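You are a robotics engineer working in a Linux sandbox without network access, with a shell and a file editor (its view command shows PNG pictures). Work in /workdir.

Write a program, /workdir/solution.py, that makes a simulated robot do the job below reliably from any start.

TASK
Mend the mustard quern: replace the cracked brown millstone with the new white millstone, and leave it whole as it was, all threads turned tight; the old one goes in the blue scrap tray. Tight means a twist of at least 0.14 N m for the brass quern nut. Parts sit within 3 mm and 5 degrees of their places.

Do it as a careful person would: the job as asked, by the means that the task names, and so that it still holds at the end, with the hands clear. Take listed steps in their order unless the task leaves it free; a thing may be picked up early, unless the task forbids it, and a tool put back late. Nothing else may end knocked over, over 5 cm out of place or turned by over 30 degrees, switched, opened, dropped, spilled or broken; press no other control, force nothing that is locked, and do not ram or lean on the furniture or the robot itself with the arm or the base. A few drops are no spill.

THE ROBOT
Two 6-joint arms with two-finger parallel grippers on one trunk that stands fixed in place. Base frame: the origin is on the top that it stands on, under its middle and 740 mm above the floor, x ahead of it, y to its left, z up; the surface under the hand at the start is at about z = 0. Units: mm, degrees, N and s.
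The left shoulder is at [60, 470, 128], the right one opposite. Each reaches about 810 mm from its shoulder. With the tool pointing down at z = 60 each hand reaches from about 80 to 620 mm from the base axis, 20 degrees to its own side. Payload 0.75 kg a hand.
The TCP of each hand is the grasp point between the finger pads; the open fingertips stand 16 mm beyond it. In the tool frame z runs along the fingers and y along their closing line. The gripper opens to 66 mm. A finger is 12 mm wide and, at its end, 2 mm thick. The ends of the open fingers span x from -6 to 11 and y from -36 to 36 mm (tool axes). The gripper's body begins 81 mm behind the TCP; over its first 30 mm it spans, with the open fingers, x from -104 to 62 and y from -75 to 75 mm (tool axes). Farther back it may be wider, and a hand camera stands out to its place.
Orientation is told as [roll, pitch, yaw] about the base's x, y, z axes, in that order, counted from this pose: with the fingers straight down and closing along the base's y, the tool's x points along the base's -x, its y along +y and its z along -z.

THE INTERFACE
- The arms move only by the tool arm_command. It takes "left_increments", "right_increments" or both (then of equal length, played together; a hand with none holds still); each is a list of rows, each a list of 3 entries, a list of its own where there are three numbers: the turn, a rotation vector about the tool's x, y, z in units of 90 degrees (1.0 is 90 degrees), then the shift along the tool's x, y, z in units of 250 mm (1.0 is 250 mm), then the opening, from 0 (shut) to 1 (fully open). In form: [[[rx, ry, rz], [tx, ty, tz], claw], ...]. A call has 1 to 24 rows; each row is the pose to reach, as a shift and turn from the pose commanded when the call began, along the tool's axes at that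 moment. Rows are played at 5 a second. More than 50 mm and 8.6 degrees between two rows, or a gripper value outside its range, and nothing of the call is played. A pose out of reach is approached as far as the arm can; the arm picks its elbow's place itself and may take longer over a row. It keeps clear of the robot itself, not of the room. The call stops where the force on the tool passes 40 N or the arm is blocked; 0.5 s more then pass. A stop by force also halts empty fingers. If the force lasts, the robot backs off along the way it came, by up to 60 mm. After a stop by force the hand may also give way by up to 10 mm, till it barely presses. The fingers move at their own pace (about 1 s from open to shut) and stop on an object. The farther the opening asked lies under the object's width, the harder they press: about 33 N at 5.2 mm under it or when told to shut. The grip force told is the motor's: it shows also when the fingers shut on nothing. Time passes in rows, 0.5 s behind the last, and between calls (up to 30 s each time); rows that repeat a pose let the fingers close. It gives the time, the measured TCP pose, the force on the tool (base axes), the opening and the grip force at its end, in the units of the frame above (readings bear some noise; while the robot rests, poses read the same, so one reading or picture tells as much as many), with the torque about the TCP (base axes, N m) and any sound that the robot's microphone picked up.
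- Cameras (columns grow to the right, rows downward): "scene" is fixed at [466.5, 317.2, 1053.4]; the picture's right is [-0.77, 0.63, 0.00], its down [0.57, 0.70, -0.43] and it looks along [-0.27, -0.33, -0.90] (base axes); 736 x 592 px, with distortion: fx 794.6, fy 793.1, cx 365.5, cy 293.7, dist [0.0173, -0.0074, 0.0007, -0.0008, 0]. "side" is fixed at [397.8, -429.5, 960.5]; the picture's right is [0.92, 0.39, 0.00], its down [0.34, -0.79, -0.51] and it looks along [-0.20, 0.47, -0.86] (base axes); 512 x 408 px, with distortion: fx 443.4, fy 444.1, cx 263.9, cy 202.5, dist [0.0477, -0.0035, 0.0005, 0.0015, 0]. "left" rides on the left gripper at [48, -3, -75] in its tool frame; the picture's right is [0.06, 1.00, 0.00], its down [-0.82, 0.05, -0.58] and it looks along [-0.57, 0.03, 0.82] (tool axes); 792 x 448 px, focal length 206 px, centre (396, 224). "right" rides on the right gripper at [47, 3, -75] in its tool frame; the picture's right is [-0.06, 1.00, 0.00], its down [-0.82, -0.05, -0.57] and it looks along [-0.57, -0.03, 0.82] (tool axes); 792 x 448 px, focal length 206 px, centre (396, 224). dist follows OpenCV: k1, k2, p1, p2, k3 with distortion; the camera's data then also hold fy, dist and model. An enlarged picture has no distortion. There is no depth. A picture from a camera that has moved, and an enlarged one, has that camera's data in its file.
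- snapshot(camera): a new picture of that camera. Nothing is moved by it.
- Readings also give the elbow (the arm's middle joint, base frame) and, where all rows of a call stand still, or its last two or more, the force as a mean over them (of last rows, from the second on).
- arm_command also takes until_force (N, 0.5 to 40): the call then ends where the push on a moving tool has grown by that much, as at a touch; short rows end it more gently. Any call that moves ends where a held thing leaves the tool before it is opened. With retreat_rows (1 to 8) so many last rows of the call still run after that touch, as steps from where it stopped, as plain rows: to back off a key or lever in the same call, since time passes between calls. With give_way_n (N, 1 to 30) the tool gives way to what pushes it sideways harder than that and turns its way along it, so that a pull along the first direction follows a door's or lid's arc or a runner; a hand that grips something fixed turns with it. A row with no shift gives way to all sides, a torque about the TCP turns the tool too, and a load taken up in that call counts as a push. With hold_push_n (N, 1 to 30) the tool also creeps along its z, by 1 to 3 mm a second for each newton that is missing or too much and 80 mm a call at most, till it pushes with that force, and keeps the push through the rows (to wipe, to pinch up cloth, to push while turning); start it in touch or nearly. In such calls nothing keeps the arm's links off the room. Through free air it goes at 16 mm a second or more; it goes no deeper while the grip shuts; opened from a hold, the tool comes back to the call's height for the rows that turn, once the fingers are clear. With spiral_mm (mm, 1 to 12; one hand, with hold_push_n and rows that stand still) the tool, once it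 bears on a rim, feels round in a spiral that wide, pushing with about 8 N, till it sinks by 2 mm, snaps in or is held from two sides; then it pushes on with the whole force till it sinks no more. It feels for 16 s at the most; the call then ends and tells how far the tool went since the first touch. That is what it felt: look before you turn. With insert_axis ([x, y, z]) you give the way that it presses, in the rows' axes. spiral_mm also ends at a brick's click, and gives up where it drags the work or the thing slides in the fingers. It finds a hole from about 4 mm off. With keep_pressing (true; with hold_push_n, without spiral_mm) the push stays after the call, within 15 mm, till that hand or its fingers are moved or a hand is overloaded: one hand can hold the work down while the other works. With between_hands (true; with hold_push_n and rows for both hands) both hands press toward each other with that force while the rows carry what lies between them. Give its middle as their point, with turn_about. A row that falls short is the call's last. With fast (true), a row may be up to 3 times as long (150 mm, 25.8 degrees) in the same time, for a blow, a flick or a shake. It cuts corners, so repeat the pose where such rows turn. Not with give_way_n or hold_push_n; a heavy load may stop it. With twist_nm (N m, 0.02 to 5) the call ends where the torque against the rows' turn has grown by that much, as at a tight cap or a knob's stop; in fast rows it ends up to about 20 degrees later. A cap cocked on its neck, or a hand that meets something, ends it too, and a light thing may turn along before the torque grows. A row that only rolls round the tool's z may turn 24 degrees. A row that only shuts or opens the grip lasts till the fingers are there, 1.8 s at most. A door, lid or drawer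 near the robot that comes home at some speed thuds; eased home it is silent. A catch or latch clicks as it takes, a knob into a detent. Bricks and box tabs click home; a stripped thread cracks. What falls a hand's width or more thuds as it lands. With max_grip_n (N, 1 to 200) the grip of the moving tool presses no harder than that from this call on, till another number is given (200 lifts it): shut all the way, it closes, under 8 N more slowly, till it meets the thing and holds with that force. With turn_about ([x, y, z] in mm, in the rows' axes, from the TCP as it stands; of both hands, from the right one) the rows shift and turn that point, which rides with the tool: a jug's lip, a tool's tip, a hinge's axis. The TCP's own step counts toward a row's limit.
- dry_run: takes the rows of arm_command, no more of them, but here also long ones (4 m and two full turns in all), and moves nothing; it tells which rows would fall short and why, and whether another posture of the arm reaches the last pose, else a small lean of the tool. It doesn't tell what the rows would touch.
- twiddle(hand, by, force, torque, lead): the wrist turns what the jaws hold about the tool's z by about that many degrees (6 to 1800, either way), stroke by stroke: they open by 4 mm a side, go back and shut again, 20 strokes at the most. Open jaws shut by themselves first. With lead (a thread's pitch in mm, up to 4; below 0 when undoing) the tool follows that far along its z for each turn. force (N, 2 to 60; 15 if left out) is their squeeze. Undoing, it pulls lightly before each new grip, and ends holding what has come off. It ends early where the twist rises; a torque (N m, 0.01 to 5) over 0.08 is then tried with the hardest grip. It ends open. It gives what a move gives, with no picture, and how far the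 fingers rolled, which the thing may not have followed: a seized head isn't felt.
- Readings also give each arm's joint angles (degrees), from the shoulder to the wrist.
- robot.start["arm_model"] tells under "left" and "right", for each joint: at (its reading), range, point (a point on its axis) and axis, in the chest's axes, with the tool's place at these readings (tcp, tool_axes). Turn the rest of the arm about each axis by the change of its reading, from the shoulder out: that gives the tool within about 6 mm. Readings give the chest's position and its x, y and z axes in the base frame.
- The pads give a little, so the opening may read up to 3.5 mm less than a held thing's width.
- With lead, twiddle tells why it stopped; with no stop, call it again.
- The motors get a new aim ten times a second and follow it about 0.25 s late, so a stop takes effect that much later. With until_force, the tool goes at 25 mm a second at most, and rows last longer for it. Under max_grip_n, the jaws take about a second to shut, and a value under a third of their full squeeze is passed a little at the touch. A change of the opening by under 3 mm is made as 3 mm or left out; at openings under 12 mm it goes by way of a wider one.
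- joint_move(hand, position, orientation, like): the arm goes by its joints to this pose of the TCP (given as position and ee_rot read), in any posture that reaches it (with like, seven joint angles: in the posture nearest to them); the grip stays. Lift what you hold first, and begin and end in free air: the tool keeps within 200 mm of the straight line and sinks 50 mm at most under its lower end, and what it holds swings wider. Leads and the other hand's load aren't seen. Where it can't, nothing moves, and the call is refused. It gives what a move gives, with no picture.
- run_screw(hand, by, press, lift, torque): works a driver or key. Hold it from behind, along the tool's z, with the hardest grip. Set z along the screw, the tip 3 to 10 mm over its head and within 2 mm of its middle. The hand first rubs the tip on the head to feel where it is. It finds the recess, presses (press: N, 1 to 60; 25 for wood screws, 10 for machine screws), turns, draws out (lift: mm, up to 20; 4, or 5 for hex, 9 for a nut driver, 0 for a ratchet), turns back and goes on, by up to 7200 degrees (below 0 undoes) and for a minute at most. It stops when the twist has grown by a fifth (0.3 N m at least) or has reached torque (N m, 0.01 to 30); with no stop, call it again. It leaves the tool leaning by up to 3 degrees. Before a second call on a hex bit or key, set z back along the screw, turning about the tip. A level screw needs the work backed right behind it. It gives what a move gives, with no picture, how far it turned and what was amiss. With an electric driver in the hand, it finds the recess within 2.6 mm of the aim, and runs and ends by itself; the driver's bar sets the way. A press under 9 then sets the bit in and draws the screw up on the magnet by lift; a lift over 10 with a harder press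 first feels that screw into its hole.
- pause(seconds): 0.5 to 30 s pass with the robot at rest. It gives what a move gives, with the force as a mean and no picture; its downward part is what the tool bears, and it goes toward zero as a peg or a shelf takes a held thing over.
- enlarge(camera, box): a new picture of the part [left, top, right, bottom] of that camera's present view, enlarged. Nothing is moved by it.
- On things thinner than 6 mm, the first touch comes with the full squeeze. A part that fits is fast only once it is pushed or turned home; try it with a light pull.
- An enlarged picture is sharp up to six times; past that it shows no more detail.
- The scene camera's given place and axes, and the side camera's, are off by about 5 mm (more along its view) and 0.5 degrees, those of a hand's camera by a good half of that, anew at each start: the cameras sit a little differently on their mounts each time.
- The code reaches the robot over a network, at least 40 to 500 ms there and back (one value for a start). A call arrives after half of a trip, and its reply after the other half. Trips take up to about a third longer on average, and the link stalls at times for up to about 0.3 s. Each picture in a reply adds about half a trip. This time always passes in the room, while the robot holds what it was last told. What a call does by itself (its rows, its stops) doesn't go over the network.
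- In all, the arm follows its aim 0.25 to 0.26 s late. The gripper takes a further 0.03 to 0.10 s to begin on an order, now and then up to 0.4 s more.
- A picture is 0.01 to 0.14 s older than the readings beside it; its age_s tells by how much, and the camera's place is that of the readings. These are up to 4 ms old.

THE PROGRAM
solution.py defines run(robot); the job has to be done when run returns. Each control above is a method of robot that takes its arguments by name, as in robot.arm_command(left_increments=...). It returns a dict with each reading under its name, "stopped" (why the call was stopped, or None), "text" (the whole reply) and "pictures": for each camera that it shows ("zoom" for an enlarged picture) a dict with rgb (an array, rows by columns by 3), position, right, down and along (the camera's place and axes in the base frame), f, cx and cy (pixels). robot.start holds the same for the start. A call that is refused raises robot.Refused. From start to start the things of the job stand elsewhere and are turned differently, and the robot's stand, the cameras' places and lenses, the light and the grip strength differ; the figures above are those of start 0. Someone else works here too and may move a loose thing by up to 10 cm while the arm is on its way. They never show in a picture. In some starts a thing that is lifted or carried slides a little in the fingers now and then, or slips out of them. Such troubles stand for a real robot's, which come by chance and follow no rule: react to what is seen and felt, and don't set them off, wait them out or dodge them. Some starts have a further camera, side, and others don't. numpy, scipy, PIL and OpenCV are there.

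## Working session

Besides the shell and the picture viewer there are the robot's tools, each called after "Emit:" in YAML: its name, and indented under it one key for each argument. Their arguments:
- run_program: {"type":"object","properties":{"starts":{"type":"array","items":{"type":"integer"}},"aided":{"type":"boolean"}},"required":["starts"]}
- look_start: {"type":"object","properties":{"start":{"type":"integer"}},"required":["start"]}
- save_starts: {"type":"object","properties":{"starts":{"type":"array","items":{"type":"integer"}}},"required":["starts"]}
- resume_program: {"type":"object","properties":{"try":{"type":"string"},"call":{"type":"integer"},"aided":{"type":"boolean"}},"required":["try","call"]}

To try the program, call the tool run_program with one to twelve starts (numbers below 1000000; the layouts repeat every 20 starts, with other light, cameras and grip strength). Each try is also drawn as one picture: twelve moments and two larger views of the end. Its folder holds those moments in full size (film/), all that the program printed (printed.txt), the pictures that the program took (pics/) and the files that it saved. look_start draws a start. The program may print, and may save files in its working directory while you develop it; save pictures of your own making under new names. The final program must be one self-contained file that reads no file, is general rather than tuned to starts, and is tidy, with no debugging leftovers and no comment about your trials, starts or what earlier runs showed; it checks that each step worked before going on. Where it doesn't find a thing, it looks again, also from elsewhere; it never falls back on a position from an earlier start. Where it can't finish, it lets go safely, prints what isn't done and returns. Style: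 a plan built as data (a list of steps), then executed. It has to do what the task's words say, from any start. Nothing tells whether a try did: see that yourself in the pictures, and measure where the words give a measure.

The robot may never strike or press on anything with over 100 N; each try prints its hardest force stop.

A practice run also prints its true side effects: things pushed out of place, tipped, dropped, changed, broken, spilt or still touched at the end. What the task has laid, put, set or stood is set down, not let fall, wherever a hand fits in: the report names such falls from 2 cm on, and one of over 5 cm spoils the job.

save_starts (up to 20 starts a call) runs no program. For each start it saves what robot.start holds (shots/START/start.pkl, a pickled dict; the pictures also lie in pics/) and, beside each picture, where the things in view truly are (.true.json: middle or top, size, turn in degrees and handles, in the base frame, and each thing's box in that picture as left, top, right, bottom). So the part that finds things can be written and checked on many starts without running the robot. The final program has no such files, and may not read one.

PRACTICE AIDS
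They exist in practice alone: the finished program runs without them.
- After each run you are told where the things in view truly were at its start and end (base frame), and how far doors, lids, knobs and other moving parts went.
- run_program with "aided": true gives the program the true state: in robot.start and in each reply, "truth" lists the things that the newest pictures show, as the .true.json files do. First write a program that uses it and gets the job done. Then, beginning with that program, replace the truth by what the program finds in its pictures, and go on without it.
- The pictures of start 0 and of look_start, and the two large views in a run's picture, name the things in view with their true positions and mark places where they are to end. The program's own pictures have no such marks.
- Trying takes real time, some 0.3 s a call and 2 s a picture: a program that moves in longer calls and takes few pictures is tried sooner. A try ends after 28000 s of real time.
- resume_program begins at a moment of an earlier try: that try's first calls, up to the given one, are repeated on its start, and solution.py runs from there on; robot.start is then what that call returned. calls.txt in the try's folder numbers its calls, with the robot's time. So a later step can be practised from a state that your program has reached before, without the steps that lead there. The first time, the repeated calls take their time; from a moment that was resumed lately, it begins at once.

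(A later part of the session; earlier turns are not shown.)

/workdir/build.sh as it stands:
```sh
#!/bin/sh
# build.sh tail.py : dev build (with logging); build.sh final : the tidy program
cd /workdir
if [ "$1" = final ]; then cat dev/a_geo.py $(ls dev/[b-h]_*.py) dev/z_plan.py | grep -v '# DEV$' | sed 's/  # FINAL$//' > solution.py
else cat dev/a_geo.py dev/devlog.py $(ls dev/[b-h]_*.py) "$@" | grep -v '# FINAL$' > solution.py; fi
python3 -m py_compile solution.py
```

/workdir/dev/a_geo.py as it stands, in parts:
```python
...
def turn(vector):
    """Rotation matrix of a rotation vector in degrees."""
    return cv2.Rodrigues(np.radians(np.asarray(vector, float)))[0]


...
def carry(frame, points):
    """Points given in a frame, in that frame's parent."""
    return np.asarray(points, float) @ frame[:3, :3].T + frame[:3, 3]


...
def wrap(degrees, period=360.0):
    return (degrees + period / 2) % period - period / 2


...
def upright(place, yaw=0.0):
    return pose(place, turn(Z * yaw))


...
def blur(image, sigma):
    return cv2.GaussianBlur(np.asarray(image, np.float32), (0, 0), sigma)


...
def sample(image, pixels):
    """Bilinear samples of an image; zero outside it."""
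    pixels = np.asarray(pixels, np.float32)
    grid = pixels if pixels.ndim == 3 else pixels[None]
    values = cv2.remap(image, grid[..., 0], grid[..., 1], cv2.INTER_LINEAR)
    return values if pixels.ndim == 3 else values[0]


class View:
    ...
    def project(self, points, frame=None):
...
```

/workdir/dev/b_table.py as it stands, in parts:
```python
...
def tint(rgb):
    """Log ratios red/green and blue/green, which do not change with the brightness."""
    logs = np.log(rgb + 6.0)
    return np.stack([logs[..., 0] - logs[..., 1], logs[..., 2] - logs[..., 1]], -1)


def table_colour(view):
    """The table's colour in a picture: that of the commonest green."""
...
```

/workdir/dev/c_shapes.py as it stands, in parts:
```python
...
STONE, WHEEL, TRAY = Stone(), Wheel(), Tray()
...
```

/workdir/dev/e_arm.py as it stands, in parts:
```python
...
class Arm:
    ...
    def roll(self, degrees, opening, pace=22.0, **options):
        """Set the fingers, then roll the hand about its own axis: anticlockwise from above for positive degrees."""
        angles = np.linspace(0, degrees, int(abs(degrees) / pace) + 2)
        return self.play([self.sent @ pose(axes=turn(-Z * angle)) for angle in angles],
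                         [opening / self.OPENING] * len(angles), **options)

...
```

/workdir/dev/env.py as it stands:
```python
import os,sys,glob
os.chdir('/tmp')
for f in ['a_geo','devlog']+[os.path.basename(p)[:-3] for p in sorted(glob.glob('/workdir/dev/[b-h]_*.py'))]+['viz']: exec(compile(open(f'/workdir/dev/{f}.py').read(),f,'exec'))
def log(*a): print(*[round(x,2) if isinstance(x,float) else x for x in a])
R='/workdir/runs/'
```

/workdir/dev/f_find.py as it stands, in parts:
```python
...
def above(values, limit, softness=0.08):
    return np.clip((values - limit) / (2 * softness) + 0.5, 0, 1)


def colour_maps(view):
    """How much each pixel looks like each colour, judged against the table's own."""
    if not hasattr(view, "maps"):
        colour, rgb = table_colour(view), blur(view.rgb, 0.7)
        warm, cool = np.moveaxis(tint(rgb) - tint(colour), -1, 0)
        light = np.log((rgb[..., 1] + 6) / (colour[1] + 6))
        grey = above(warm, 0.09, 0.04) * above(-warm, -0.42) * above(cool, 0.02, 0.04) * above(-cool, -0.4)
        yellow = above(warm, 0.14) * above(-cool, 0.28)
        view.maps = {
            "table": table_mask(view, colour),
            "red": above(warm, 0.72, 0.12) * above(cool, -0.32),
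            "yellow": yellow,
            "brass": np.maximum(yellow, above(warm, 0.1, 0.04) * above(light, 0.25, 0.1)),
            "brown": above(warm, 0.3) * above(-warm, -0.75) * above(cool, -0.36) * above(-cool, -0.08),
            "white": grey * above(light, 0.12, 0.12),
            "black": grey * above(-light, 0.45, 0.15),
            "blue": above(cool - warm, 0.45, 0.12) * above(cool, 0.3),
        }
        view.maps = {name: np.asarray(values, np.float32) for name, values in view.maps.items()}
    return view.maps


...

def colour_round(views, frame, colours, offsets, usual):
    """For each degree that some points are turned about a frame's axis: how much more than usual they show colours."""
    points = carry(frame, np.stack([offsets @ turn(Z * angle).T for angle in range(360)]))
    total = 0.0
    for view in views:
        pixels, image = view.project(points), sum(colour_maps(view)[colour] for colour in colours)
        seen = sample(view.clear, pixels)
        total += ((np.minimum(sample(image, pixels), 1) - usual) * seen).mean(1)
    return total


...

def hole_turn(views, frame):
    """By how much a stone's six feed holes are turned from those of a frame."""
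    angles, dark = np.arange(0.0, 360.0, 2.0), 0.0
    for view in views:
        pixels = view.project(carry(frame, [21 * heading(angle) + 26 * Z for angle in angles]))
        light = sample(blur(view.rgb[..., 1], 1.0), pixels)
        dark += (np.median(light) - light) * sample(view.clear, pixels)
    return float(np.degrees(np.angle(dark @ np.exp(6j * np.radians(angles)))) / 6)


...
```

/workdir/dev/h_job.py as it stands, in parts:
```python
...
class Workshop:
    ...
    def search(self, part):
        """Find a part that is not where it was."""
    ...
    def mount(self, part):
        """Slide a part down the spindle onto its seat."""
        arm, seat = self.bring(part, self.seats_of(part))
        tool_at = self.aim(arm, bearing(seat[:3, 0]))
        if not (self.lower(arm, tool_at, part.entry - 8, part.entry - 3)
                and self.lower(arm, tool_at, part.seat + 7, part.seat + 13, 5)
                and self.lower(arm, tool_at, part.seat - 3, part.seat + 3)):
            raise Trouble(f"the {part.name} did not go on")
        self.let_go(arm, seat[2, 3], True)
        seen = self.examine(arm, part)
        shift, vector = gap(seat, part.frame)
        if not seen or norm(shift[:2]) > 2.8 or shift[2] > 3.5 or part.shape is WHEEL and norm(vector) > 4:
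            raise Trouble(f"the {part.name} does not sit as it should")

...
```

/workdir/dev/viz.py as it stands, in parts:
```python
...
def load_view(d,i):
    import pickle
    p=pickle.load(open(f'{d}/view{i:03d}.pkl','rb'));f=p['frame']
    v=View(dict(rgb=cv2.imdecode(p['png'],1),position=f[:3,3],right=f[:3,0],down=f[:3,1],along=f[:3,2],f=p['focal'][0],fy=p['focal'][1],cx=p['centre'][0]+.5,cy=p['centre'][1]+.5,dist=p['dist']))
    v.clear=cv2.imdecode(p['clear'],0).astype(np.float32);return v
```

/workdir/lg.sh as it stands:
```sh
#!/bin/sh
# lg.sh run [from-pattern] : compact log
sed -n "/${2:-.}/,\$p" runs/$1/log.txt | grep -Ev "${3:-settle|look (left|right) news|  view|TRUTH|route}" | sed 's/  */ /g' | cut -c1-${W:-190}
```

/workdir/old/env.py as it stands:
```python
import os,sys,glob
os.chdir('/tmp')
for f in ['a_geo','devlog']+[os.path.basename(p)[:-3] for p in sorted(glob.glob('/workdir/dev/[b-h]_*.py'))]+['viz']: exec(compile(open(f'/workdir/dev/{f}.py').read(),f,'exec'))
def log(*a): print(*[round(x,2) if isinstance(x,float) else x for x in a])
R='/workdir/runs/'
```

View /tmp/m.png

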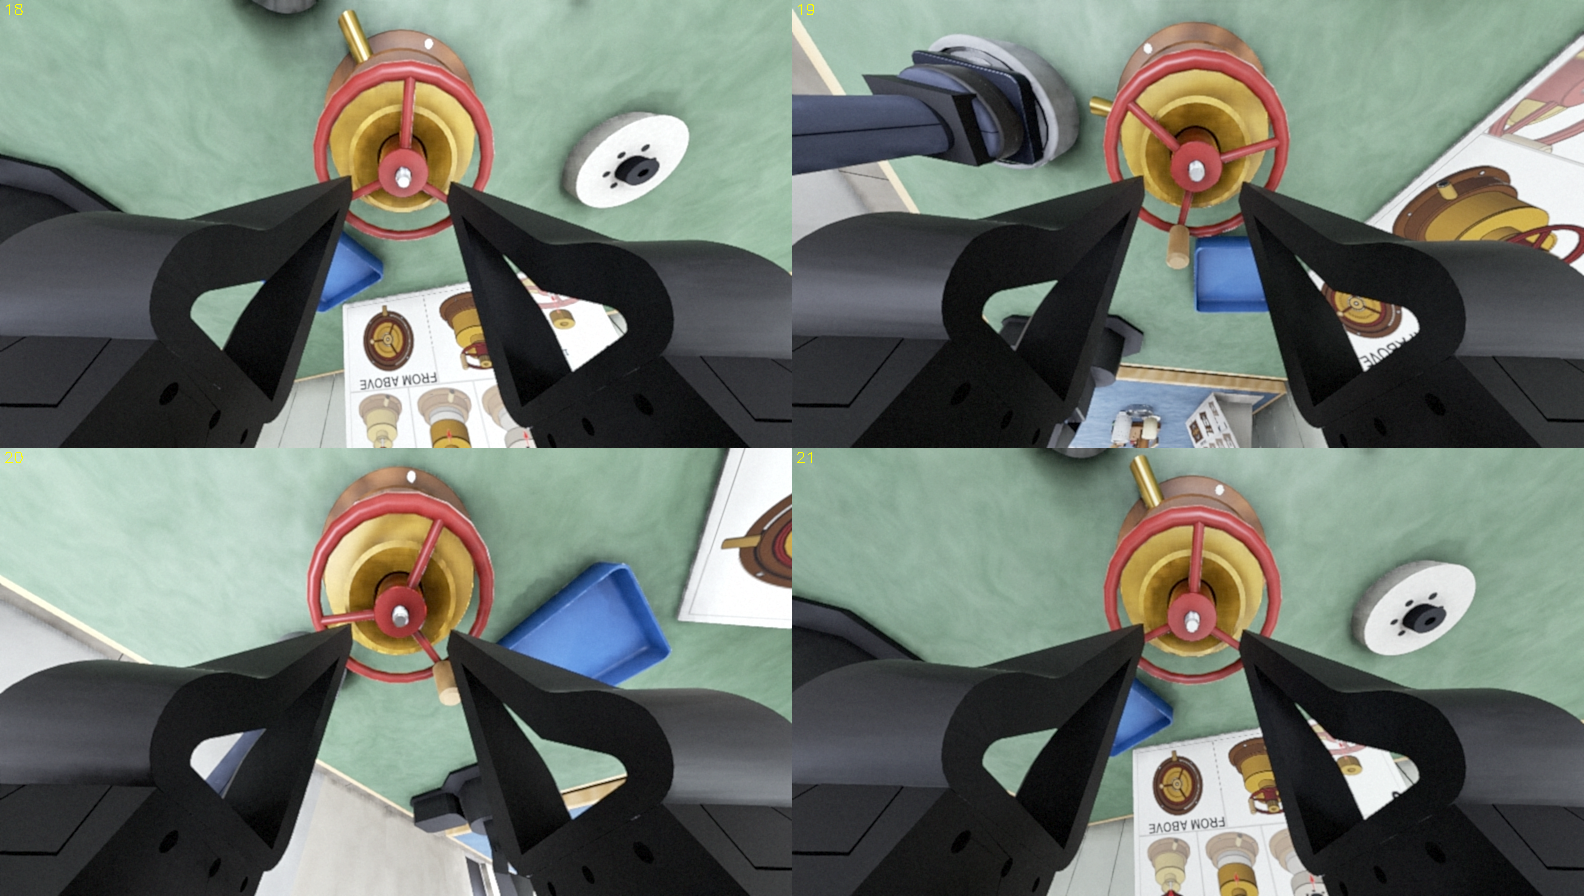

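```bash
cd /workdir; cat > /tmp/k.py <<'E'
exec(open('/workdir/dev/env.py').read())
import re
for d in sorted(glob.glob(R+'02[245]_*')):
    L=open(d+'/log.txt').read()
    sec=L.split('##### measure the quern')[1].split('#####')[0]
    vs=[int(x) for x in re.findall(r'view (\d+)',sec)]
    m=re.search(r'quern \[(.*?)\] \S+ \[(.*?)\] (\S+)',sec)
    if not m: print(d,'no',sec[-300:]);continue
    p=np.array(m.group(2).split(),float);yaw=float(m.group(3))
    fr=upright(p,yaw)
    out=[]
    for i in vs[-4:]:
        try: v=load_view(d,i)
        except Exception as e: continue
        col=table_colour(v);rgb=blur(v.rgb,.7)
        row=[]
        for k in range(3):
            pts=carry(fr@upright((0,0,0),120*k),WHEEL.RIM*X+np.arange(40.,61,3)[:,None]*Z);px=v.project(pts);s=sample(v.clear,px)>.99
            if s.sum()<3: row.append('        -         ');continue
            c=sample(rgb,px)[s];t=np.median(tint(c)-tint(col),0);l=np.median(np.log((c[:,1]+6)/(col[1]+6)))
            row.append('%5.2f %5.2f %5.2f '%(*t,l))
        print(d[-11:],i,'|'.join(row))
E
python3 /tmp/k.py 2>&1 | head -90
```

```text
022_start10 2  0.25  0.03  0.35 | 0.00  0.00  0.03 | 0.03  0.05  0.03 
022_start10 3  0.45 -0.26 -0.24 |-0.02 -0.03 -0.16 | 0.84  0.08 -0.55 
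022_start10 4         -         | 1.03  0.07 -0.88 | 0.03  0.06  0.16 
022_start10 5  0.39 -0.28 -0.18 | 1.00  0.05 -0.72 | 0.01  0.01  0.06 
022_start11 1  0.44 -0.22 -0.00 | 0.01  0.00  0.00 | 0.02  0.03  0.16 
022_start11 2  0.38 -0.10  0.14 | 1.12  0.05 -0.92 | 0.03  0.04  0.13 
022_start11 3  0.36 -0.06  0.47 | 0.00  0.00  0.10 | 0.03  0.03  0.20 
022_start11 4  0.52 -0.31 -0.39 |        -         | 1.06  0.21 -0.53 
022_start12 1  0.04  0.03  0.07 | 0.03  0.03  0.10 | 0.41 -0.20 -0.21 
022_start12 2  1.12  0.09 -0.79 | 0.05  0.03  0.11 | 0.44 -0.20 -0.22 
022_start12 3         -         | 0.04  0.04  0.08 | 0.39 -0.13  0.00 
022_start12 4  0.16  0.19 -0.20 | 1.12  0.14 -0.78 |        -         
022_start13 1  0.40 -0.17  0.07 |        -         | 0.21  0.02 -0.54 
022_start13 2  0.50 -0.30 -0.49 | 1.21  0.08 -1.00 | 0.39 -0.23 -0.08 
022_start13 3  0.43 -0.14  0.05 | 0.24  0.06 -0.11 | 0.02  0.04  0.12 
022_start13 4  0.34 -0.07  0.40 |-0.03 -0.03 -0.26 | 0.01  0.01  0.11 
022_start14 1  0.47 -0.24 -0.10 | 0.02 -0.01  0.01 | 0.27  0.18  0.58 
022_start14 2  0.35 -0.05  0.37 | 1.08  0.09 -0.75 | 0.02  0.02  0.14 
022_start14 3  0.37 -0.04  0.52 | 0.01 -0.01  0.11 | 0.04  0.02  0.22 
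022_start14 4  0.52 -0.33 -0.44 |        -         | 1.28  0.14 -0.83 
022_start15 1  0.42 -0.20 -0.01 | 0.51  0.16 -0.02 | 0.05  0.04  0.17 
022_start15 2  0.36 -0.11  0.09 | 0.64  0.03 -0.45 | 0.05  0.05  0.12 
022_start15 3  0.31 -0.05  0.31 | 0.26  0.02  0.22 | 0.08  0.03  0.17 
022_start15 4  0.52 -0.32 -0.38 |        -         | 0.99  0.21 -0.40 
022_start16 1         -         |        -         | 0.08 -0.00 -0.10 
022_start16 2  0.39 -0.16  0.03 | 0.17  0.21 -0.33 | 1.00  0.18 -0.49 
022_start16 3  0.47 -0.31 -0.77 | 0.95  0.10 -0.85 | 0.02  0.02  0.09 
022_start16 4  0.39 -0.15 -0.12 |        -         | 0.04  0.04  0.12 
022_start17 1         -         |        -         | 0.11 -0.00 -0.02 
022_start17 2  0.43 -0.20 -0.03 | 0.19  0.21 -0.44 | 0.99  0.17 -0.49 
022_start17 3  0.52 -0.34 -0.85 | 1.07  0.15 -0.84 | 0.03  0.03  0.08 
022_start17 4  0.39 -0.12  0.04 |        -         | 0.04  0.05  0.12 
022_start18 1  0.43 -0.20  0.01 | 0.21  0.17  0.51 | 0.04  0.04  0.16 
022_start18 2  0.32 -0.10  0.22 | 1.05  0.06 -0.81 | 0.04  0.04  0.19 
022_start18 3  0.31 -0.01  0.44 | 0.02  0.02  0.20 | 0.05  0.06  0.31 
022_start18 4  0.51 -0.31 -0.33 |        -         | 1.03  0.18 -0.56 
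/022_start7 1         -         |        -         |        -         
/022_start7 2  0.46 -0.28 -0.40 | 0.88  0.07 -1.08 |-0.00 -0.01 -0.14 
/022_start7 3  0.35 -0.09  0.14 | 0.20  0.05 -0.12 | 0.05  0.05  0.16 
/022_start7 4  0.31 -0.05  0.33 |-0.02 -0.03 -0.26 | 0.02  0.03  0.11 
/022_start8 1         -         | 0.04  0.01 -0.12 |        -         
/022_start8 2  0.28  0.01  0.35 | 0.02  0.01  0.10 | 0.07  0.07  0.24 
/022_start8 3  0.43 -0.25 -0.25 | 0.02  0.00  0.02 | 0.73  0.19 -0.24 
/022_start8 4  0.42 -0.24 -0.36 | 1.01  0.12 -0.70 |        -         
/022_start9 1  0.41 -0.29 -0.30 |-0.01 -0.02  0.10 | 0.02  0.03  0.09 
/022_start9 2  0.30 -0.06  0.21 | 1.10  0.09 -0.84 | 0.05  0.07  0.19 
/022_start9 3  0.28 -0.00  0.37 | 0.01  0.01  0.20 |        -         
/022_start9 4  0.48 -0.29 -0.28 |        -         | 0.66  0.21 -0.05 
024_start19 2  0.28  0.02  0.37 | 0.02  0.01  0.07 | 0.07  0.07  0.05 
024_start19 3  0.45 -0.26 -0.23 |-0.01 -0.03 -0.10 | 0.92  0.11 -0.62 
024_start19 4         -         | 1.12  0.06 -0.98 | 0.03  0.03 -0.09 
024_start19 5  0.44 -0.27 -0.29 | 0.93  0.08 -0.78 | 0.02  0.03  0.06 
024_start20 1  0.40 -0.26 -0.26 | 0.58 -0.30 -0.57 | 0.29 -0.00 -0.21 
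024_start20 2  0.26 -0.03  0.25 |-0.02 -0.03 -0.08 | 0.77  0.03 -0.56 
024_start20 3  0.39 -0.29 -0.37 | 0.97  0.09 -0.93 |-0.01 -0.03 -0.07 
024_start20 4  0.30 -0.04  0.20 | 0.04  0.03  0.08 | 0.07  0.06  0.22 
024_start21 1  0.42 -0.22 -0.09 | 0.04  0.02  0.10 | 0.07  0.06  0.19 
024_start21 2  0.35 -0.18 -0.04 | 1.05 -0.03 -0.87 | 0.04  0.05  0.12 
024_start21 3  0.28 -0.02  0.30 |-0.01 -0.01  0.05 | 0.04  0.05  0.15 
024_start21 4  0.47 -0.31 -0.21 |        -         | 0.93  0.19 -0.39 
024_start22 2  0.32 -0.01  0.44 | 0.00 -0.01 -0.22 | 0.07  0.08  0.18 
024_start22 3  0.49 -0.29 -0.32 |-0.02 -0.03 -0.09 | 0.76  0.05 -0.57 
024_start22 4  0.53 -0.32 -0.46 | 1.14  0.12 -0.87 | 0.07  0.07  0.28 
024_start22 5  0.46 -0.28 -0.39 | 1.12  0.05 -0.91 |        -         
024_start23 1  0.46 -0.22 -0.14 | 0.27  0.03 -0.17 | 0.48 -0.40 -0.16 
024_start23 2  0.27 -0.01  0.30 |-0.02 -0.02 -0.06 | 0.20  0.02 -0.11 
024_start23 3  0.47 -0.23 -0.15 | 0.01 -0.00 -0.05 | 0.97  0.14 -0.40 
024_start23 4  0.37 -0.13 -0.02 | 1.06  0.12 -0.93 | 0.04  0.04  0.12 
024_start24 1  0.46 -0.25 -0.29 | 0.52 -0.29 -0.39 | 0.26  0.04 -0.03 
024_start24 2  0.22 -0.02  0.25 | 0.15  0.01 -0.50 | 0.91  0.10 -0.58 
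024_start24 3  0.45 -0.22 -0.13 | 0.88  0.12 -0.57 | 0.05  0.05  0.22 
024_start24 4  0.35 -0.05  0.26 | 0.06  0.06  0.13 | 0.09  0.09  0.30 
025_start11 6  0.45 -0.25 -0.06 | 0.01  0.00  0.01 | 0.02  0.02  0.18 
025_start11 7  0.36 -0.09  0.26 | 1.07  0.03 -0.96 | 0.03  0.04  0.11 
025_start11 8  0.35 -0.06  0.47 |-0.01 -0.00  0.09 | 0.03  0.04  0.19 
025_start11 9  0.51 -0.31 -0.36 |        -         | 1.06  0.21 -0.57 
025_start21 6  0.42 -0.22 -0.01 | 0.02  0.02  0.11 | 0.08  0.06  0.21 
025_start21 7  0.31 -0.15  0.06 | 1.04 -0.02 -0.90 | 0.04  0.06  0.11 
025_start21 8  0.28 -0.01  0.29 | 0.00 -0.01  0.07 | 0.05  0.06  0.16 
025_start21 9  0.48 -0.31 -0.25 |        -         | 0.93  0.17 -0.42 
/025_start8 6         -         | 0.06  0.01 -0.09 |        -         
/025_start8 7  0.28  0.00  0.36 | 0.02  0.01  0.10 | 0.07  0.06  0.24 
/025_start8 8  0.42 -0.22 -0.15 | 0.01  0.01  0.02 | 0.69  0.19 -0.18 
/025_start8 9  0.40 -0.24 -0.19 | 0.95  0.13 -0.69 |        -         
```

```bash
cd /workdir; python3 - <<'E'
import re
p='dev/f_find.py';s=open(p).read()
s=s.replace('''            "white": grey''','''            "wood": above(warm, 0.14, 0.04) * above(-warm, -0.68) * above(cool, -0.44) * above(-cool, -0.12),
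            "white": grey''')
a=s.index('def colour_round');b=s.index('def hole_turn')
s=s[:a]+'''def colour_round(views, frame, colour, offsets, usual):
    """For each degree that some points are turned about a frame's axis: how much more than usual they show a colour."""
    points = carry(frame, np.stack([offsets @ turn(Z * angle).T for angle in range(360)]))
    total = 0.0
    for view in views:
        pixels = view.project(points)
        total += ((sample(colour_maps(view)[colour], pixels) - usual) * sample(view.clear, pixels)).mean(1)
    return total


def spoke_turn(views, frame):
    """By how much a wheel's spokes are turned from those of a frame."""
    red = colour_round(views, frame, "red", np.arange(22.0, 44.0, 2)[:, None] * X + WHEEL.LEVEL * Z, 0.2)
    return wrap(np.argmax(sum(np.roll(red, shift) for shift in range(-3, 4)).reshape(3, 120).sum(0)), 120)


def knob_signs(views, frame):
    """For each spoke of a wheel, how much speaks for the wooden knob standing at its end, or against it."""
    return colour_round(views, frame, "wood", WHEEL.RIM * X + np.arange(40.0, 62.0, 3)[:, None] * Z, 0.9)[::120]


'''+s[b:]
open(p,'w').write(s)
p='dev/h_job.py';s=open(p).read()
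s=s.replace("part.seat + 13, 5)","part.seat + 13, 3.5)")
open(p,'w').write(s)
E
cat > /tmp/k.py <<'E'
exec(open('/workdir/dev/env.py').read())
import re
for d in sorted(glob.glob(R+'02[245]_*')):
    L=open(d+'/log.txt').read()
    sec=L.split('##### measure the quern')[1].split('#####')[0]
    vs=[int(x) for x in re.findall(r'view (\d+)',sec)]
    m=re.search(r'quern \[(.*?)\] \S+ \[(.*?)\] (\S+)',sec)
    p=np.array(m.group(2).split(),float);yaw=float(m.group(3))
    fr=upright(p,yaw)
    V=[load_view(d,i) for i in vs[-4:]]
    print(d[-11:],knob_signs(V,fr),*[knob_signs([v],fr).round(1) for v in V])
E
python3 /tmp/k.py 2>&1 | head -90
```

```text
022_start10 [ 0.31 -2.93 -2.65] [ 0.1 -0.9 -0.7] [ 0.1 -0.8 -0.5] [ 0.  -0.7 -0.9] [ 0.1 -0.5 -0.6]
022_start11 [ 0.38 -2.37 -3.06] [ 0.1 -0.9 -0.7] [ 0.1 -0.6 -0.8] [ 0.1 -0.9 -0.6] [ 0.1  0.  -0.9]
022_start12 [-2.62 -2.93  0.29] [-0.8 -0.9  0.1] [-0.9 -0.2  0.1] [ 0.  -0.9  0.1] [-0.9 -0.9  0. ]
022_start13 [ 0.32 -2.56 -2.73] [ 0.1  0.  -0.4] [ 0.  -0.9 -0.7] [ 0.1 -0.8 -0.9] [ 0.1 -0.9 -0.8]
022_start14 [ 0.34 -2.4  -2.78] [ 0.1 -0.8 -0.8] [ 0.1 -0.7 -0.8] [ 0.1 -0.9 -0.3] [ 0.   0.  -0.9]
022_start15 [ 0.34 -1.17 -2.62] [ 0.1 -0.6 -0.6] [ 0.1 -0.3 -0.8] [ 0.1 -0.2 -0.3] [ 0.   0.  -0.9]
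022_start16 [ 0.26 -1.8  -3.31] [ 0.   0.  -0.6] [ 0.1 -0.9 -0.9] [ 0.1 -0.9 -0.9] [ 0.1  0.  -0.9]
022_start17 [ 0.24 -1.46 -3.32] [ 0.   0.  -0.6] [ 0.1 -0.6 -0.9] [ 0.  -0.9 -0.9] [ 0.1  0.  -0.9]
022_start18 [ 0.4  -2.23 -3.12] [ 0.1 -0.8 -0.7] [ 0.1 -0.6 -0.9] [ 0.1 -0.9 -0.7] [ 0.1  0.  -0.9]
/022_start7 [ 0.3  -2.35 -2.1 ] [0. 0. 0.] [ 0.1 -0.7 -0.7] [ 0.1 -0.7 -0.9] [ 0.1 -0.9 -0.5]
/022_start8 [ 0.3  -2.64 -1.71] [ 0.  -0.6  0. ] [ 0.1 -0.8 -0.8] [ 0.1 -0.3 -0.9] [ 0.1 -0.9 -0. ]
/022_start9 [ 0.4  -2.7  -2.56] [ 0.1 -0.9 -0.8] [ 0.1 -0.9 -0.8] [ 0.1 -0.9  0. ] [ 0.1  0.  -0.9]
024_start19 [ 0.32 -2.82 -2.68] [ 0.1 -0.8 -0.7] [ 0.1 -0.7 -0.6] [ 0.  -0.8 -0.9] [ 0.1 -0.5 -0.5]
024_start20 [ 0.4  -2.55 -2.64] [ 0.1 -0.5 -0.5] [ 0.1 -0.8 -0.5] [ 0.1 -0.5 -0.8] [ 0.1 -0.8 -0.9]
024_start21 [ 0.38 -2.38 -2.99] [ 0.1 -0.9 -0.7] [ 0.1 -0.6 -0.9] [ 0.1 -0.9 -0.5] [ 0.1  0.  -0.9]
024_start22 [ 0.35 -2.9  -2.17] [ 0.1 -0.8 -0.8] [ 0.1 -0.8 -0.5] [ 0.  -0.7 -0.9] [ 0.1 -0.5 -0. ]
024_start23 [ 0.4  -3.27 -2.67] [ 0.1 -0.7 -0.5] [ 0.1 -0.9 -0.7] [ 0.1 -0.8 -0.6] [ 0.1 -0.9 -0.9]
024_start24 [ 0.39 -1.99 -2.88] [ 0.1 -0.3 -0.5] [ 0.1 -0.4 -0.7] [ 0.1 -0.5 -0.8] [ 0.1 -0.8 -0.9]
025_start11 [ 0.38 -2.47 -3.26] [ 0.1 -0.9 -0.7] [ 0.1 -0.7 -0.8] [ 0.1 -0.9 -0.8] [ 0.1 -0.  -0.9]
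025_start21 [ 0.38 -2.46 -3.25] [ 0.1 -0.9 -0.7] [ 0.1 -0.7 -0.9] [ 0.1 -0.9 -0.8] [ 0.1  0.  -0.9]
/025_start8 [ 0.3  -2.62 -1.68] [ 0.  -0.6  0. ] [ 0.1 -0.8 -0.8] [ 0.1 -0.3 -0.9] [ 0.1 -0.9  0. ]
```

```bash
cd /workdir; ./build.sh dev/z_plan.py; rm -rf runs/00* runs/01[0-9]_* runs/020_*; du -sh runs
```

```text
2.6G	runs
```

Emit:
run_program:
  starts: [8,12,13,16,18,25,27,29,30,34,35,37]
  aided: true

```text
start 8: the program ran to its end; ended at 604 s after 299 calls; force stops 0; side effects: none; picture: runs/026_start8/film.png
truly, at the start (base frame, mm): new white millstone middle [308.0, 224.0, 21.0], turned -36.0 degrees; yellow stone cover middle [168.0, 20.0, 73.0], turned -90.0 degrees; red hand wheel middle [168.0, 19.0, 122.0], turned -90.0 degrees; brass quern nut middle [168.0, 20.0, 133.0], turned -90.0 degrees; cracked brown millstone middle [168.0, 20.0, 69.0], turned -90.0 degrees; quern scrap top [293.0, -185.0, 4.0], turned -76.0 degrees; blue scrap tray middle [293.0, -185.0, 15.0], turned -76.0 degrees; quern leaflet middle [536.0, -33.0, 133.0], turned -100.0 degrees
truly, at the end (base frame, mm): new white millstone middle [168.0, 20.0, 69.0], turned -22.0 degrees; yellow stone cover middle [167.0, 22.0, 73.0], turned -90.0 degrees; red hand wheel middle [168.0, 19.0, 122.0], turned -91.0 degrees; brass quern nut middle [117.0, 188.0, 13.0], turned 135.0 degrees; cracked brown millstone middle [293.0, -184.0, 25.0], turned -120.0 degrees; quern scrap top [293.0, -185.0, 4.0], turned -76.0 degrees; blue scrap tray middle [293.0, -185.0, 15.0], turned -76.0 degrees
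put the white millstone on: the white millstone slipped out of the fingers
put the white millstone on: the white millstone slipped out of the fingers
start the nut on its thread: the brass nut slipped out of the fingers
start the nut on its thread: the brass nut has been moved
start the nut on its thread: the brass nut has been moved
start the nut on its thread: the brass nut has been moved
start the nut on its thread: the brass nut has been moved
Not done: start the nut on its thread; turn the nut tight; take the hands away

start 12: the program ran to its end; ended at 608 s after 280 calls; force stops 0; side effects: none; picture: runs/026_start12/film.png
truly, at the start (base frame, mm): new white millstone middle [72.0, -245.0, 21.0], turned 3.0 degrees; yellow stone cover middle [182.0, 30.0, 73.0], turned 90.0 degrees; red hand wheel middle [182.0, 31.0, 122.0], turned 90.0 degrees; brass quern nut middle [182.0, 30.0, 133.0], turned 90.0 degrees; cracked brown millstone middle [182.0, 30.0, 69.0], turned 90.0 degrees; quern scrap top [217.0, 269.0, 4.0], turned 122.0 degrees; blue scrap tray middle [217.0, 269.0, 15.0], turned 122.0 degrees
truly, at the end (base frame, mm): new white millstone middle [182.0, 30.0, 69.0], turned -30.0 degrees; yellow stone cover middle [182.0, 30.0, 73.0], turned 90.0 degrees; red hand wheel middle [182.0, 32.0, 122.0], turned 90.0 degrees; brass quern nut middle [182.0, 30.0, 133.0], turned 53.0 degrees; cracked brown millstone middle [218.0, 268.0, 25.0], turned 90.0 degrees; quern scrap top [217.0, 269.0, 4.0], turned 122.0 degrees; blue scrap tray middle [217.0, 269.0, 15.0], turned 122.0 degrees
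The quern is mended.

start 13: the program ran to its end; ended at 440 s after 212 calls; force stops 1, the hardest at 44 N; side effects: none; picture: runs/026_start13/film.png
truly, at the start (base frame, mm): new white millstone middle [306.0, -140.0, 21.0], turned -83.0 degrees; yellow stone cover middle [132.0, 30.0, 73.0], turned 90.0 degrees; red hand wheel middle [132.0, 31.0, 122.0], turned 90.0 degrees; brass quern nut middle [132.0, 30.0, 133.0], turned 90.0 degrees; cracked brown millstone middle [132.0, 30.0, 69.0], turned 90.0 degrees; quern scrap top [61.0, 244.0, 4.0], turned 62.0 degrees; blue scrap tray middle [61.0, 244.0, 15.0], turned 62.0 degrees
truly, at the end (base frame, mm): new white millstone middle [132.0, 30.0, 69.0], turned -92.0 degrees; yellow stone cover middle [-24.0, -226.0, 38.0], turned 180.0 degrees; red hand wheel middle [133.0, -207.0, 32.0], turned 151.0 degrees; brass quern nut middle [291.0, 127.0, 7.0], turned 41.0 degrees; cracked brown millstone middle [58.0, 240.0, 25.0], turned 25.0 degrees; quern scrap top [61.0, 244.0, 4.0], turned 62.0 degrees
put the cover back: the right arm has no free way to [ -17. -227.  122.]
put the cover back: the right arm has no free way to [ -17. -227.  122.]
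put the cover back: the right arm has no free way to [ -17. -227.  122.]
put the cover back: the right arm has no free way to [ -17. -227.  122.]
put the cover back: the right arm has no free way to [ -17. -227.  122.]
Not done: put the cover back; put the hand wheel back; start the nut on its thread; turn the nut tight; take the hands away

start 16: the program ran to its end; ended at 663 s after 325 calls; force stops 0; side effects: none; picture: runs/026_start16/film.png
truly, at the start (base frame, mm): new white millstone middle [102.0, -261.0, 21.0], turned -50.0 degrees; yellow stone cover middle [132.0, -20.0, 73.0], turned 90.0 degrees; red hand wheel middle [132.0, -19.0, 122.0], turned 90.0 degrees; brass quern nut middle [132.0, -20.0, 133.0], turned 90.0 degrees; cracked brown millstone middle [132.0, -20.0, 69.0], turned 90.0 degrees; quern scrap top [195.0, 169.0, 4.0], turned 123.0 degrees; blue scrap tray middle [195.0, 169.0, 15.0], turned 123.0 degrees
truly, at the end (base frame, mm): new white millstone middle [132.0, -20.0, 69.0], turned -151.0 degrees; yellow stone cover middle [132.0, -21.0, 73.0], turned 90.0 degrees; red hand wheel middle [132.0, -19.0, 122.0], turned 90.0 degrees; brass quern nut middle [132.0, -20.0, 133.0], turned 106.0 degrees; cracked brown millstone middle [196.0, 170.0, 25.0], turned 59.0 degrees; quern scrap top [195.0, 169.0, 4.0], turned 123.0 degrees; blue scrap tray middle [195.0, 169.0, 15.0], turned 123.0 degrees
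start the nut on its thread: the brass nut slipped out of the fingers
The quern is mended.

start 18: the program ran to its end; ended at 339 s after 178 calls; force stops 5, the hardest at 40 N; side effects: none; picture: runs/026_start18/film.png
truly, at the start (base frame, mm): new white millstone middle [278.0, 152.0, 21.0], turned -147.0 degrees; yellow stone cover middle [268.0, -80.0, 73.0], turned -90.0 degrees; red hand wheel middle [268.0, -81.0, 122.0], turned -90.0 degrees; brass quern nut middle [268.0, -80.0, 133.0], turned -90.0 degrees; cracked brown millstone middle [268.0, -80.0, 69.0], turned -90.0 degrees; quern scrap top [142.0, -258.0, 4.0], turned -99.0 degrees; blue scrap tray middle [142.0, -258.0, 15.0], turned -99.0 degrees; quern leaflet middle [510.0, 34.0, 133.0], turned -76.0 degrees
truly, at the end (base frame, mm): new white millstone middle [144.0, 76.0, 21.0], turned -90.0 degrees; yellow stone cover middle [282.0, -376.0, 38.0], turned -120.0 degrees; red hand wheel middle [420.0, -379.0, 32.0], turned -151.0 degrees; brass quern nut middle [345.0, -257.0, 7.0], turned 174.0 degrees; cracked brown millstone middle [143.0, -258.0, 25.0], turned -91.0 degrees; quern scrap top [142.0, -258.0, 4.0], turned -99.0 degrees; blue scrap tray middle [142.0, -258.0, 15.0], turned -99.0 degrees
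put the white millstone on: the right arm was stopped on its way
put the white millstone on: the right arm was stopped on its way
put the white millstone on: the right arm was stopped on its way
put the white millstone on: the right arm was stopped on its way
put the white millstone on: the right arm was stopped on its way
Not done: put the white millstone on; put the cover back; put the hand wheel back; start the nut on its thread; turn the nut tight; take the hands away

start 25: the program ran to its end; ended at 915 s after 438 calls; force stops 1, the hardest at 40 N; side effects: none; picture: runs/026_start25/film.png
truly, at the start (base frame, mm): new white millstone middle [7.0, -184.0, 21.0], turned 152.0 degrees; yellow stone cover middle [132.0, -20.0, 73.0], turned 90.0 degrees; red hand wheel middle [132.0, -19.0, 122.0], turned 90.0 degrees; brass quern nut middle [132.0, -20.0, 133.0], turned 90.0 degrees; cracked brown millstone middle [132.0, -20.0, 69.0], turned 90.0 degrees; quern scrap top [246.0, 202.0, 4.0], turned 95.0 degrees; blue scrap tray middle [246.0, 202.0, 15.0], turned 95.0 degrees
truly, at the end (base frame, mm): new white millstone middle [132.0, -20.0, 69.0], turned 90.0 degrees; yellow stone cover middle [134.0, -20.0, 73.0], turned 90.0 degrees; red hand wheel middle [132.0, -19.0, 122.0], turned 91.0 degrees; brass quern nut middle [132.0, -20.0, 133.0], turned 110.0 degrees; cracked brown millstone middle [246.0, 201.0, 25.0], turned 60.0 degrees; quern scrap top [246.0, 201.0, 4.0], turned 95.0 degrees; blue scrap tray middle [246.0, 201.0, 15.0], turned 95.0 degrees
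lay the nut aside: the brass nut slipped out of the fingers
put the white millstone on: the white millstone has been moved
The quern is mended.

start 27: the program ran to its end; ended at 665 s after 315 calls; force stops 0; side effects: none; picture: runs/026_start27/film.png
truly, at the start (base frame, mm): new white millstone middle [167.0, -207.0, 21.0], turned -41.0 degrees; yellow stone cover middle [132.0, 30.0, 73.0], turned 90.0 degrees; red hand wheel middle [132.0, 31.0, 122.0], turned 90.0 degrees; brass quern nut middle [132.0, 30.0, 133.0], turned 90.0 degrees; cracked brown millstone middle [132.0, 30.0, 69.0], turned 90.0 degrees; quern scrap top [72.0, 237.0, 4.0], turned 101.0 degrees; blue scrap tray middle [72.0, 237.0, 15.0], turned 101.0 degrees
truly, at the end (base frame, mm): new white millstone middle [133.0, 30.0, 69.0], turned -98.0 degrees; yellow stone cover middle [133.0, 29.0, 73.0], turned 90.0 degrees; red hand wheel middle [132.0, 30.0, 122.0], turned 92.0 degrees; brass quern nut middle [132.0, 30.0, 133.0], turned -130.0 degrees; cracked brown millstone middle [72.0, 235.0, 25.0], turned 30.0 degrees; quern scrap top [72.0, 237.0, 4.0], turned 101.0 degrees
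The quern is mended.

start 29: the program ran to its end; ended at 774 s after 312 calls; force stops 1, the hardest at 47 N; side effects: none; picture: runs/026_start29/film.png
truly, at the start (base frame, mm): new white millstone middle [255.0, 183.0, 21.0], turned -106.0 degrees; yellow stone cover middle [218.0, -30.0, 73.0], turned -90.0 degrees; red hand wheel middle [218.0, -31.0, 122.0], turned -90.0 degrees; brass quern nut middle [218.0, -30.0, 133.0], turned -90.0 degrees; cracked brown millstone middle [218.0, -30.0, 69.0], turned -90.0 degrees; quern scrap top [243.0, -224.0, 4.0], turned -109.0 degrees; blue scrap tray middle [243.0, -224.0, 15.0], turned -109.0 degrees; quern leaflet middle [529.0, -40.0, 133.0], turned -70.0 degrees
truly, at the end (base frame, mm): new white millstone middle [218.0, -30.0, 69.0], turned -83.0 degrees; yellow stone cover middle [218.0, -30.0, 73.0], turned -91.0 degrees; red hand wheel middle [218.0, -31.0, 122.0], turned -90.0 degrees; brass quern nut middle [218.0, -30.0, 133.0], turned -13.0 degrees; cracked brown millstone middle [243.0, -222.0, 25.0], turned -90.0 degrees; quern scrap top [246.0, -221.0, 4.0], turned -110.0 degrees; blue scrap tray middle [246.0, -221.0, 15.0], turned -110.0 degrees
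The quern is mended.

start 30: the program ran to its end; ended at 649 s after 292 calls; force stops 0; side effects: none; picture: runs/026_start30/film.png
truly, at the start (base frame, mm): new white millstone middle [164.0, 179.0, 21.0], turned 97.0 degrees; yellow stone cover middle [268.0, 20.0, 73.0], turned -90.0 degrees; red hand wheel middle [268.0, 19.0, 122.0], turned -90.0 degrees; brass quern nut middle [268.0, 20.0, 133.0], turned -90.0 degrees; cracked brown millstone middle [268.0, 20.0, 69.0], turned -90.0 degrees; quern scrap top [278.0, -178.0, 4.0], turned -91.0 degrees; blue scrap tray middle [278.0, -178.0, 15.0], turned -91.0 degrees; quern leaflet middle [526.0, 138.0, 133.0], turned -102.0 degrees
truly, at the end (base frame, mm): new white millstone middle [268.0, 20.0, 69.0], turned 92.0 degrees; yellow stone cover middle [268.0, 21.0, 73.0], turned -90.0 degrees; red hand wheel middle [268.0, 19.0, 122.0], turned -90.0 degrees; brass quern nut middle [268.0, 20.0, 133.0], turned -42.0 degrees; cracked brown millstone middle [278.0, -178.0, 25.0], turned -91.0 degrees; quern scrap top [278.0, -177.0, 4.0], turned -91.0 degrees; blue scrap tray middle [278.0, -177.0, 15.0], turned -91.0 degrees; quern leaflet middle [526.0, 138.0, 133.0], turned -102.0 degrees
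The quern is mended.

start 34: the program ran to its end; ended at 588 s after 283 calls; force stops 0; side effects: none; picture: runs/026_start34/film.png
truly, at the start (base frame, mm): new white millstone middle [254.0, 104.0, 21.0], turned 120.0 degrees; yellow stone cover middle [268.0, -80.0, 73.0], turned -90.0 degrees; red hand wheel middle [268.0, -81.0, 122.0], turned -90.0 degrees; brass quern nut middle [268.0, -80.0, 133.0], turned -90.0 degrees; cracked brown millstone middle [268.0, -80.0, 69.0], turned -90.0 degrees; quern scrap top [210.0, -274.0, 4.0], turned -95.0 degrees; blue scrap tray middle [210.0, -274.0, 15.0], turned -95.0 degrees; quern leaflet middle [540.0, 14.0, 133.0], turned -80.0 degrees
truly, at the end (base frame, mm): new white millstone middle [269.0, -80.0, 69.0], turned 90.0 degrees; yellow stone cover middle [268.0, -81.0, 73.0], turned -90.0 degrees; red hand wheel middle [268.0, -82.0, 122.0], turned -90.0 degrees; brass quern nut middle [268.0, -80.0, 133.0], turned -36.0 degrees; cracked brown millstone middle [212.0, -272.0, 25.0], turned -90.0 degrees; quern scrap top [210.0, -274.0, 4.0], turned -95.0 degrees; blue scrap tray middle [210.0, -274.0, 15.0], turned -95.0 degrees
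The quern is mended.

start 35: the program ran to its end; ended at 404 s after 200 calls; force stops 5, the hardest at 40 N; side effects: none; picture: runs/026_start35/film.png
truly, at the start (base frame, mm): new white millstone middle [249.0, 217.0, 21.0], turned 61.0 degrees; yellow stone cover middle [268.0, -80.0, 73.0], turned -90.0 degrees; red hand wheel middle [268.0, -81.0, 122.0], turned -90.0 degrees; brass quern nut middle [268.0, -80.0, 133.0], turned -90.0 degrees; cracked brown millstone middle [268.0, -80.0, 69.0], turned -90.0 degrees; quern scrap top [219.0, -262.0, 4.0], turned -70.0 degrees; quern leaflet middle [504.0, -94.0, 133.0], turned -78.0 degrees; blue scrap tray middle [219.0, -262.0, 15.0], turned -70.0 degrees
truly, at the end (base frame, mm): new white millstone middle [193.0, 75.0, 21.0], turned 60.0 degrees; yellow stone cover middle [71.0, -141.0, 38.0], turned -90.0 degrees; red hand wheel middle [370.0, -379.0, 32.0], turned 150.0 degrees; brass quern nut middle [30.0, -239.0, 7.0], turned -65.0 degrees; cracked brown millstone middle [220.0, -260.0, 25.0], turned -90.0 degrees; quern scrap top [219.0, -261.0, 4.0], turned -70.0 degrees; blue scrap tray middle [219.0, -261.0, 15.0], turned -70.0 degrees; quern leaflet middle [504.0, -94.0, 133.0], turned -78.0 degrees
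put the white millstone on: the white millstone slipped out of the fingers
put the white millstone on: the right arm was stopped on its way
put the white millstone on: the right arm was stopped on its way
put the white millstone on: the right arm was stopped on its way
put the white millstone on: the right arm was stopped on its way
Not done: put the white millstone on; put the cover back; put the hand wheel back; start the nut on its thread; turn the nut tight; take the hands away

start 37: the program ran to its end; ended at 647 s after 309 calls; force stops 1, the hardest at 45 N; side effects: none; picture: runs/026_start37/film.png
truly, at the start (base frame, mm): new white millstone middle [123.0, -280.0, 21.0], turned 55.0 degrees; yellow stone cover middle [132.0, -20.0, 73.0], turned 90.0 degrees; red hand wheel middle [132.0, -19.0, 122.0], turned 90.0 degrees; brass quern nut middle [132.0, -20.0, 133.0], turned 90.0 degrees; cracked brown millstone middle [132.0, -20.0, 69.0], turned 90.0 degrees; quern scrap top [67.0, 224.0, 4.0], turned 68.0 degrees; blue scrap tray middle [67.0, 224.0, 15.0], turned 68.0 degrees
truly, at the end (base frame, mm): new white millstone middle [132.0, -20.0, 69.0], turned 30.0 degrees; yellow stone cover middle [132.0, -21.0, 73.0], turned 90.0 degrees; red hand wheel middle [132.0, -19.0, 122.0], turned 90.0 degrees; brass quern nut middle [132.0, -20.0, 133.0], turned -158.0 degrees; cracked brown millstone middle [65.0, 225.0, 25.0], turned 30.0 degrees; quern scrap top [67.0, 224.0, 4.0], turned 68.0 degrees
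The quern is mended.
```

```bash
cd /workdir; W=230 ./lg.sh 026_start18 "put the white" "settle|look .* news|  view|spot " | head -60
```

```text
##### put the white millstone on
 route 0 0 (0, 0, 0) 18.0
 examine white millstone [282.1 149.76 -0.28] -26.2 0.0 0.98
 reach white millstone [282.02 149.64 -0.27] 0.97
 reach white millstone [281.96 149.73 -0.26] 0.98
gripped 293.6 tool [281.71 149.25 45.15] w 26.7 32.9 F [ 2.7 7.8 -0.3] [0.0, 0.11, 0.0] 
 TRUTH NEW 278,152,21 y-147 t0 | COV 282,-376,38 y-120 t0 | WHL 420,-379,32 y-151 t0 | NUT 345,-257,7 y174 t0 | OLD 143,-258,25 y-91 t0 |
 held 295.7 z 21 true-est [-4. 3. -1.] tilt 0 1 w 26.7
 in hand white millstone [19.16 0.33 41.15] [-0.4 0.2 -0. ] 0.98
 route 0 1 (0, 0, 0) 18.0
 held 297.9 z 1 true-est [-4. 5. 0.] tilt 1 3 w 25.7
 STOP 297.9 tool [284.62 130.68 46.31] w 25.7 33.0 F [-4.2 -9.2 -2.3] [0.01, -0.14, -0.14] stopped in row 5 (right hand): the force on the tool passed its limit at 40 N (the readings are from after the stop); the commanded pose is
!!! TROUBLE the right arm was stopped on its way 
 TRUTH NEW 280,134,22 y-153 t1 | COV 282,-376,38 y-120 t0 | WHL 420,-379,32 y-151 t0 | NUT 345,-257,7 y174 t0 | OLD 143,-258,25 y-91 t0 |
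== STATE c158 call 158
 route 2 1 (0, 0, 0) 18.0
 held 300.4 z 3 true-est [-4. 6. -0.] tilt 2 7 w 25.7
 STOP 300.4 tool [283.82 113.32 47.55] w 25.7 32.1 F [-3.6 -9.4 -1.7] [0.06, -0.14, -0.1] stopped in row 9 (right hand): the force on the tool passed its limit at 40 N (the readings are from after the stop); the commanded pose is 
!!! TROUBLE the right arm was stopped on its way 
 TRUTH NEW 279,116,23 y-151 t2 | COV 282,-376,38 y-120 t0 | WHL 420,-379,32 y-151 t0 | NUT 345,-257,7 y174 t0 | OLD 143,-258,25 y-91 t0 |
== STATE c160 call 160
 route 2 1 (0, 0, 0) 18.0
 held 302.9 z 5 true-est [-4. 6. -2.] tilt 4 11 w 25.7
 STOP 302.9 tool [284.46 95.22 49.55] w 25.7 32.7 F [-3.1 -8.1 -1.8] [0.06, -0.19, -0.12] stopped in row 9 (right hand): the force on the tool passed its limit at 40 N (the readings are from after the stop); the commanded pose is 
!!! TROUBLE the right arm was stopped on its way 
 TRUTH NEW 279,97,24 y-151 t4 | COV 282,-376,38 y-120 t0 | WHL 420,-379,32 y-151 t0 | NUT 345,-257,7 y174 t0 | OLD 143,-258,25 y-91 t0 |
== STATE c162 call 162
 route 2 2 (0, 0, 0) 18.0
 held 305.4 z 7 true-est [-4. 7. -1.] tilt 6 14 w 25.7
 STOP 305.4 tool [282.45 80.22 51.05] w 25.7 32.9 F [-4.6 -9.5 -2.1] [0.02, -0.14, -0.07] stopped in row 9 (right hand): the force on the tool passed its limit at 40 N (the readings are from after the stop); the commanded pose is 
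!!! TROUBLE the right arm was stopped on its way 
 TRUTH NEW 276,81,26 y-150 t6 | COV 282,-376,38 y-120 t0 | WHL 420,-379,32 y-151 t0 | NUT 345,-257,7 y174 t0 | OLD 143,-258,25 y-91 t0 |
== STATE c164 call 164
 route 2 2 (0, 0, 0) 18.0
 held 307.8 z 10 true-est [-5. 8. -2.] tilt 8 17 w 25.7
 STOP 307.8 tool [281.68 64.09 52.91] w 25.7 32.6 F [-4. -9.5 0.5] [-0.01, -0.21, -0.13] stopped in row 9 (right hand): the force on the tool passed its limit at 40 N (the readings are from after the stop); the commanded pose is n
!!! TROUBLE the right arm was stopped on its way 
 TRUTH NEW 274,65,28 y-150 t8 | COV 282,-376,38 y-120 t0 | WHL 420,-379,32 y-151 t0 | NUT 345,-257,7 y174 t0 | OLD 143,-258,25 y-91 t0 |
== STATE c166 call 166
 route 2 0 (0, 0, 0) 18.0
 held 313.7 z 5 true-est [-3. 4. -2.] tilt 3 4 w 25.7
 resync [ 2.45 -0.54 -44.14] [-3.92 1.04 0.02]
 in hand white millstone [20.41 0.17 42.41] [-3.29 1.33 0.05] 0.98
 surface table 0.83455324
 held 316.4 z 10 true-est [-5. 4. 1.] tilt 0 0 w 25.7
 held 319.6 z 19 true-est [-5. 4. 1.] tilt 2 2 w 25.7
 held 326.1 z 34 true-est [-4. 4. 1.] tilt 5 5 w 25.7
letting go 326.1 tool [145.99 66.49 81.35] w 25.7 33.1 F [-1.3 -4.8 -5.2] [0.12, 0.05, -0.07] stops so far: 5, the hardest at 40 N
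 TRUTH NEW 143,72,56 y-90 t5 | COV 282,-376,38 y-120 t0 | WHL 420,-379,32 y-151 t0 | NUT 345,-257,7 y174 t0 | OLD 143,-258,25 y-91 t0 |
 held 327.5 z 33 true-est [ -4. 7. -33.] tilt 0 5 w 47.9
 route 0 0 (0, 0, 0) 18.0
```

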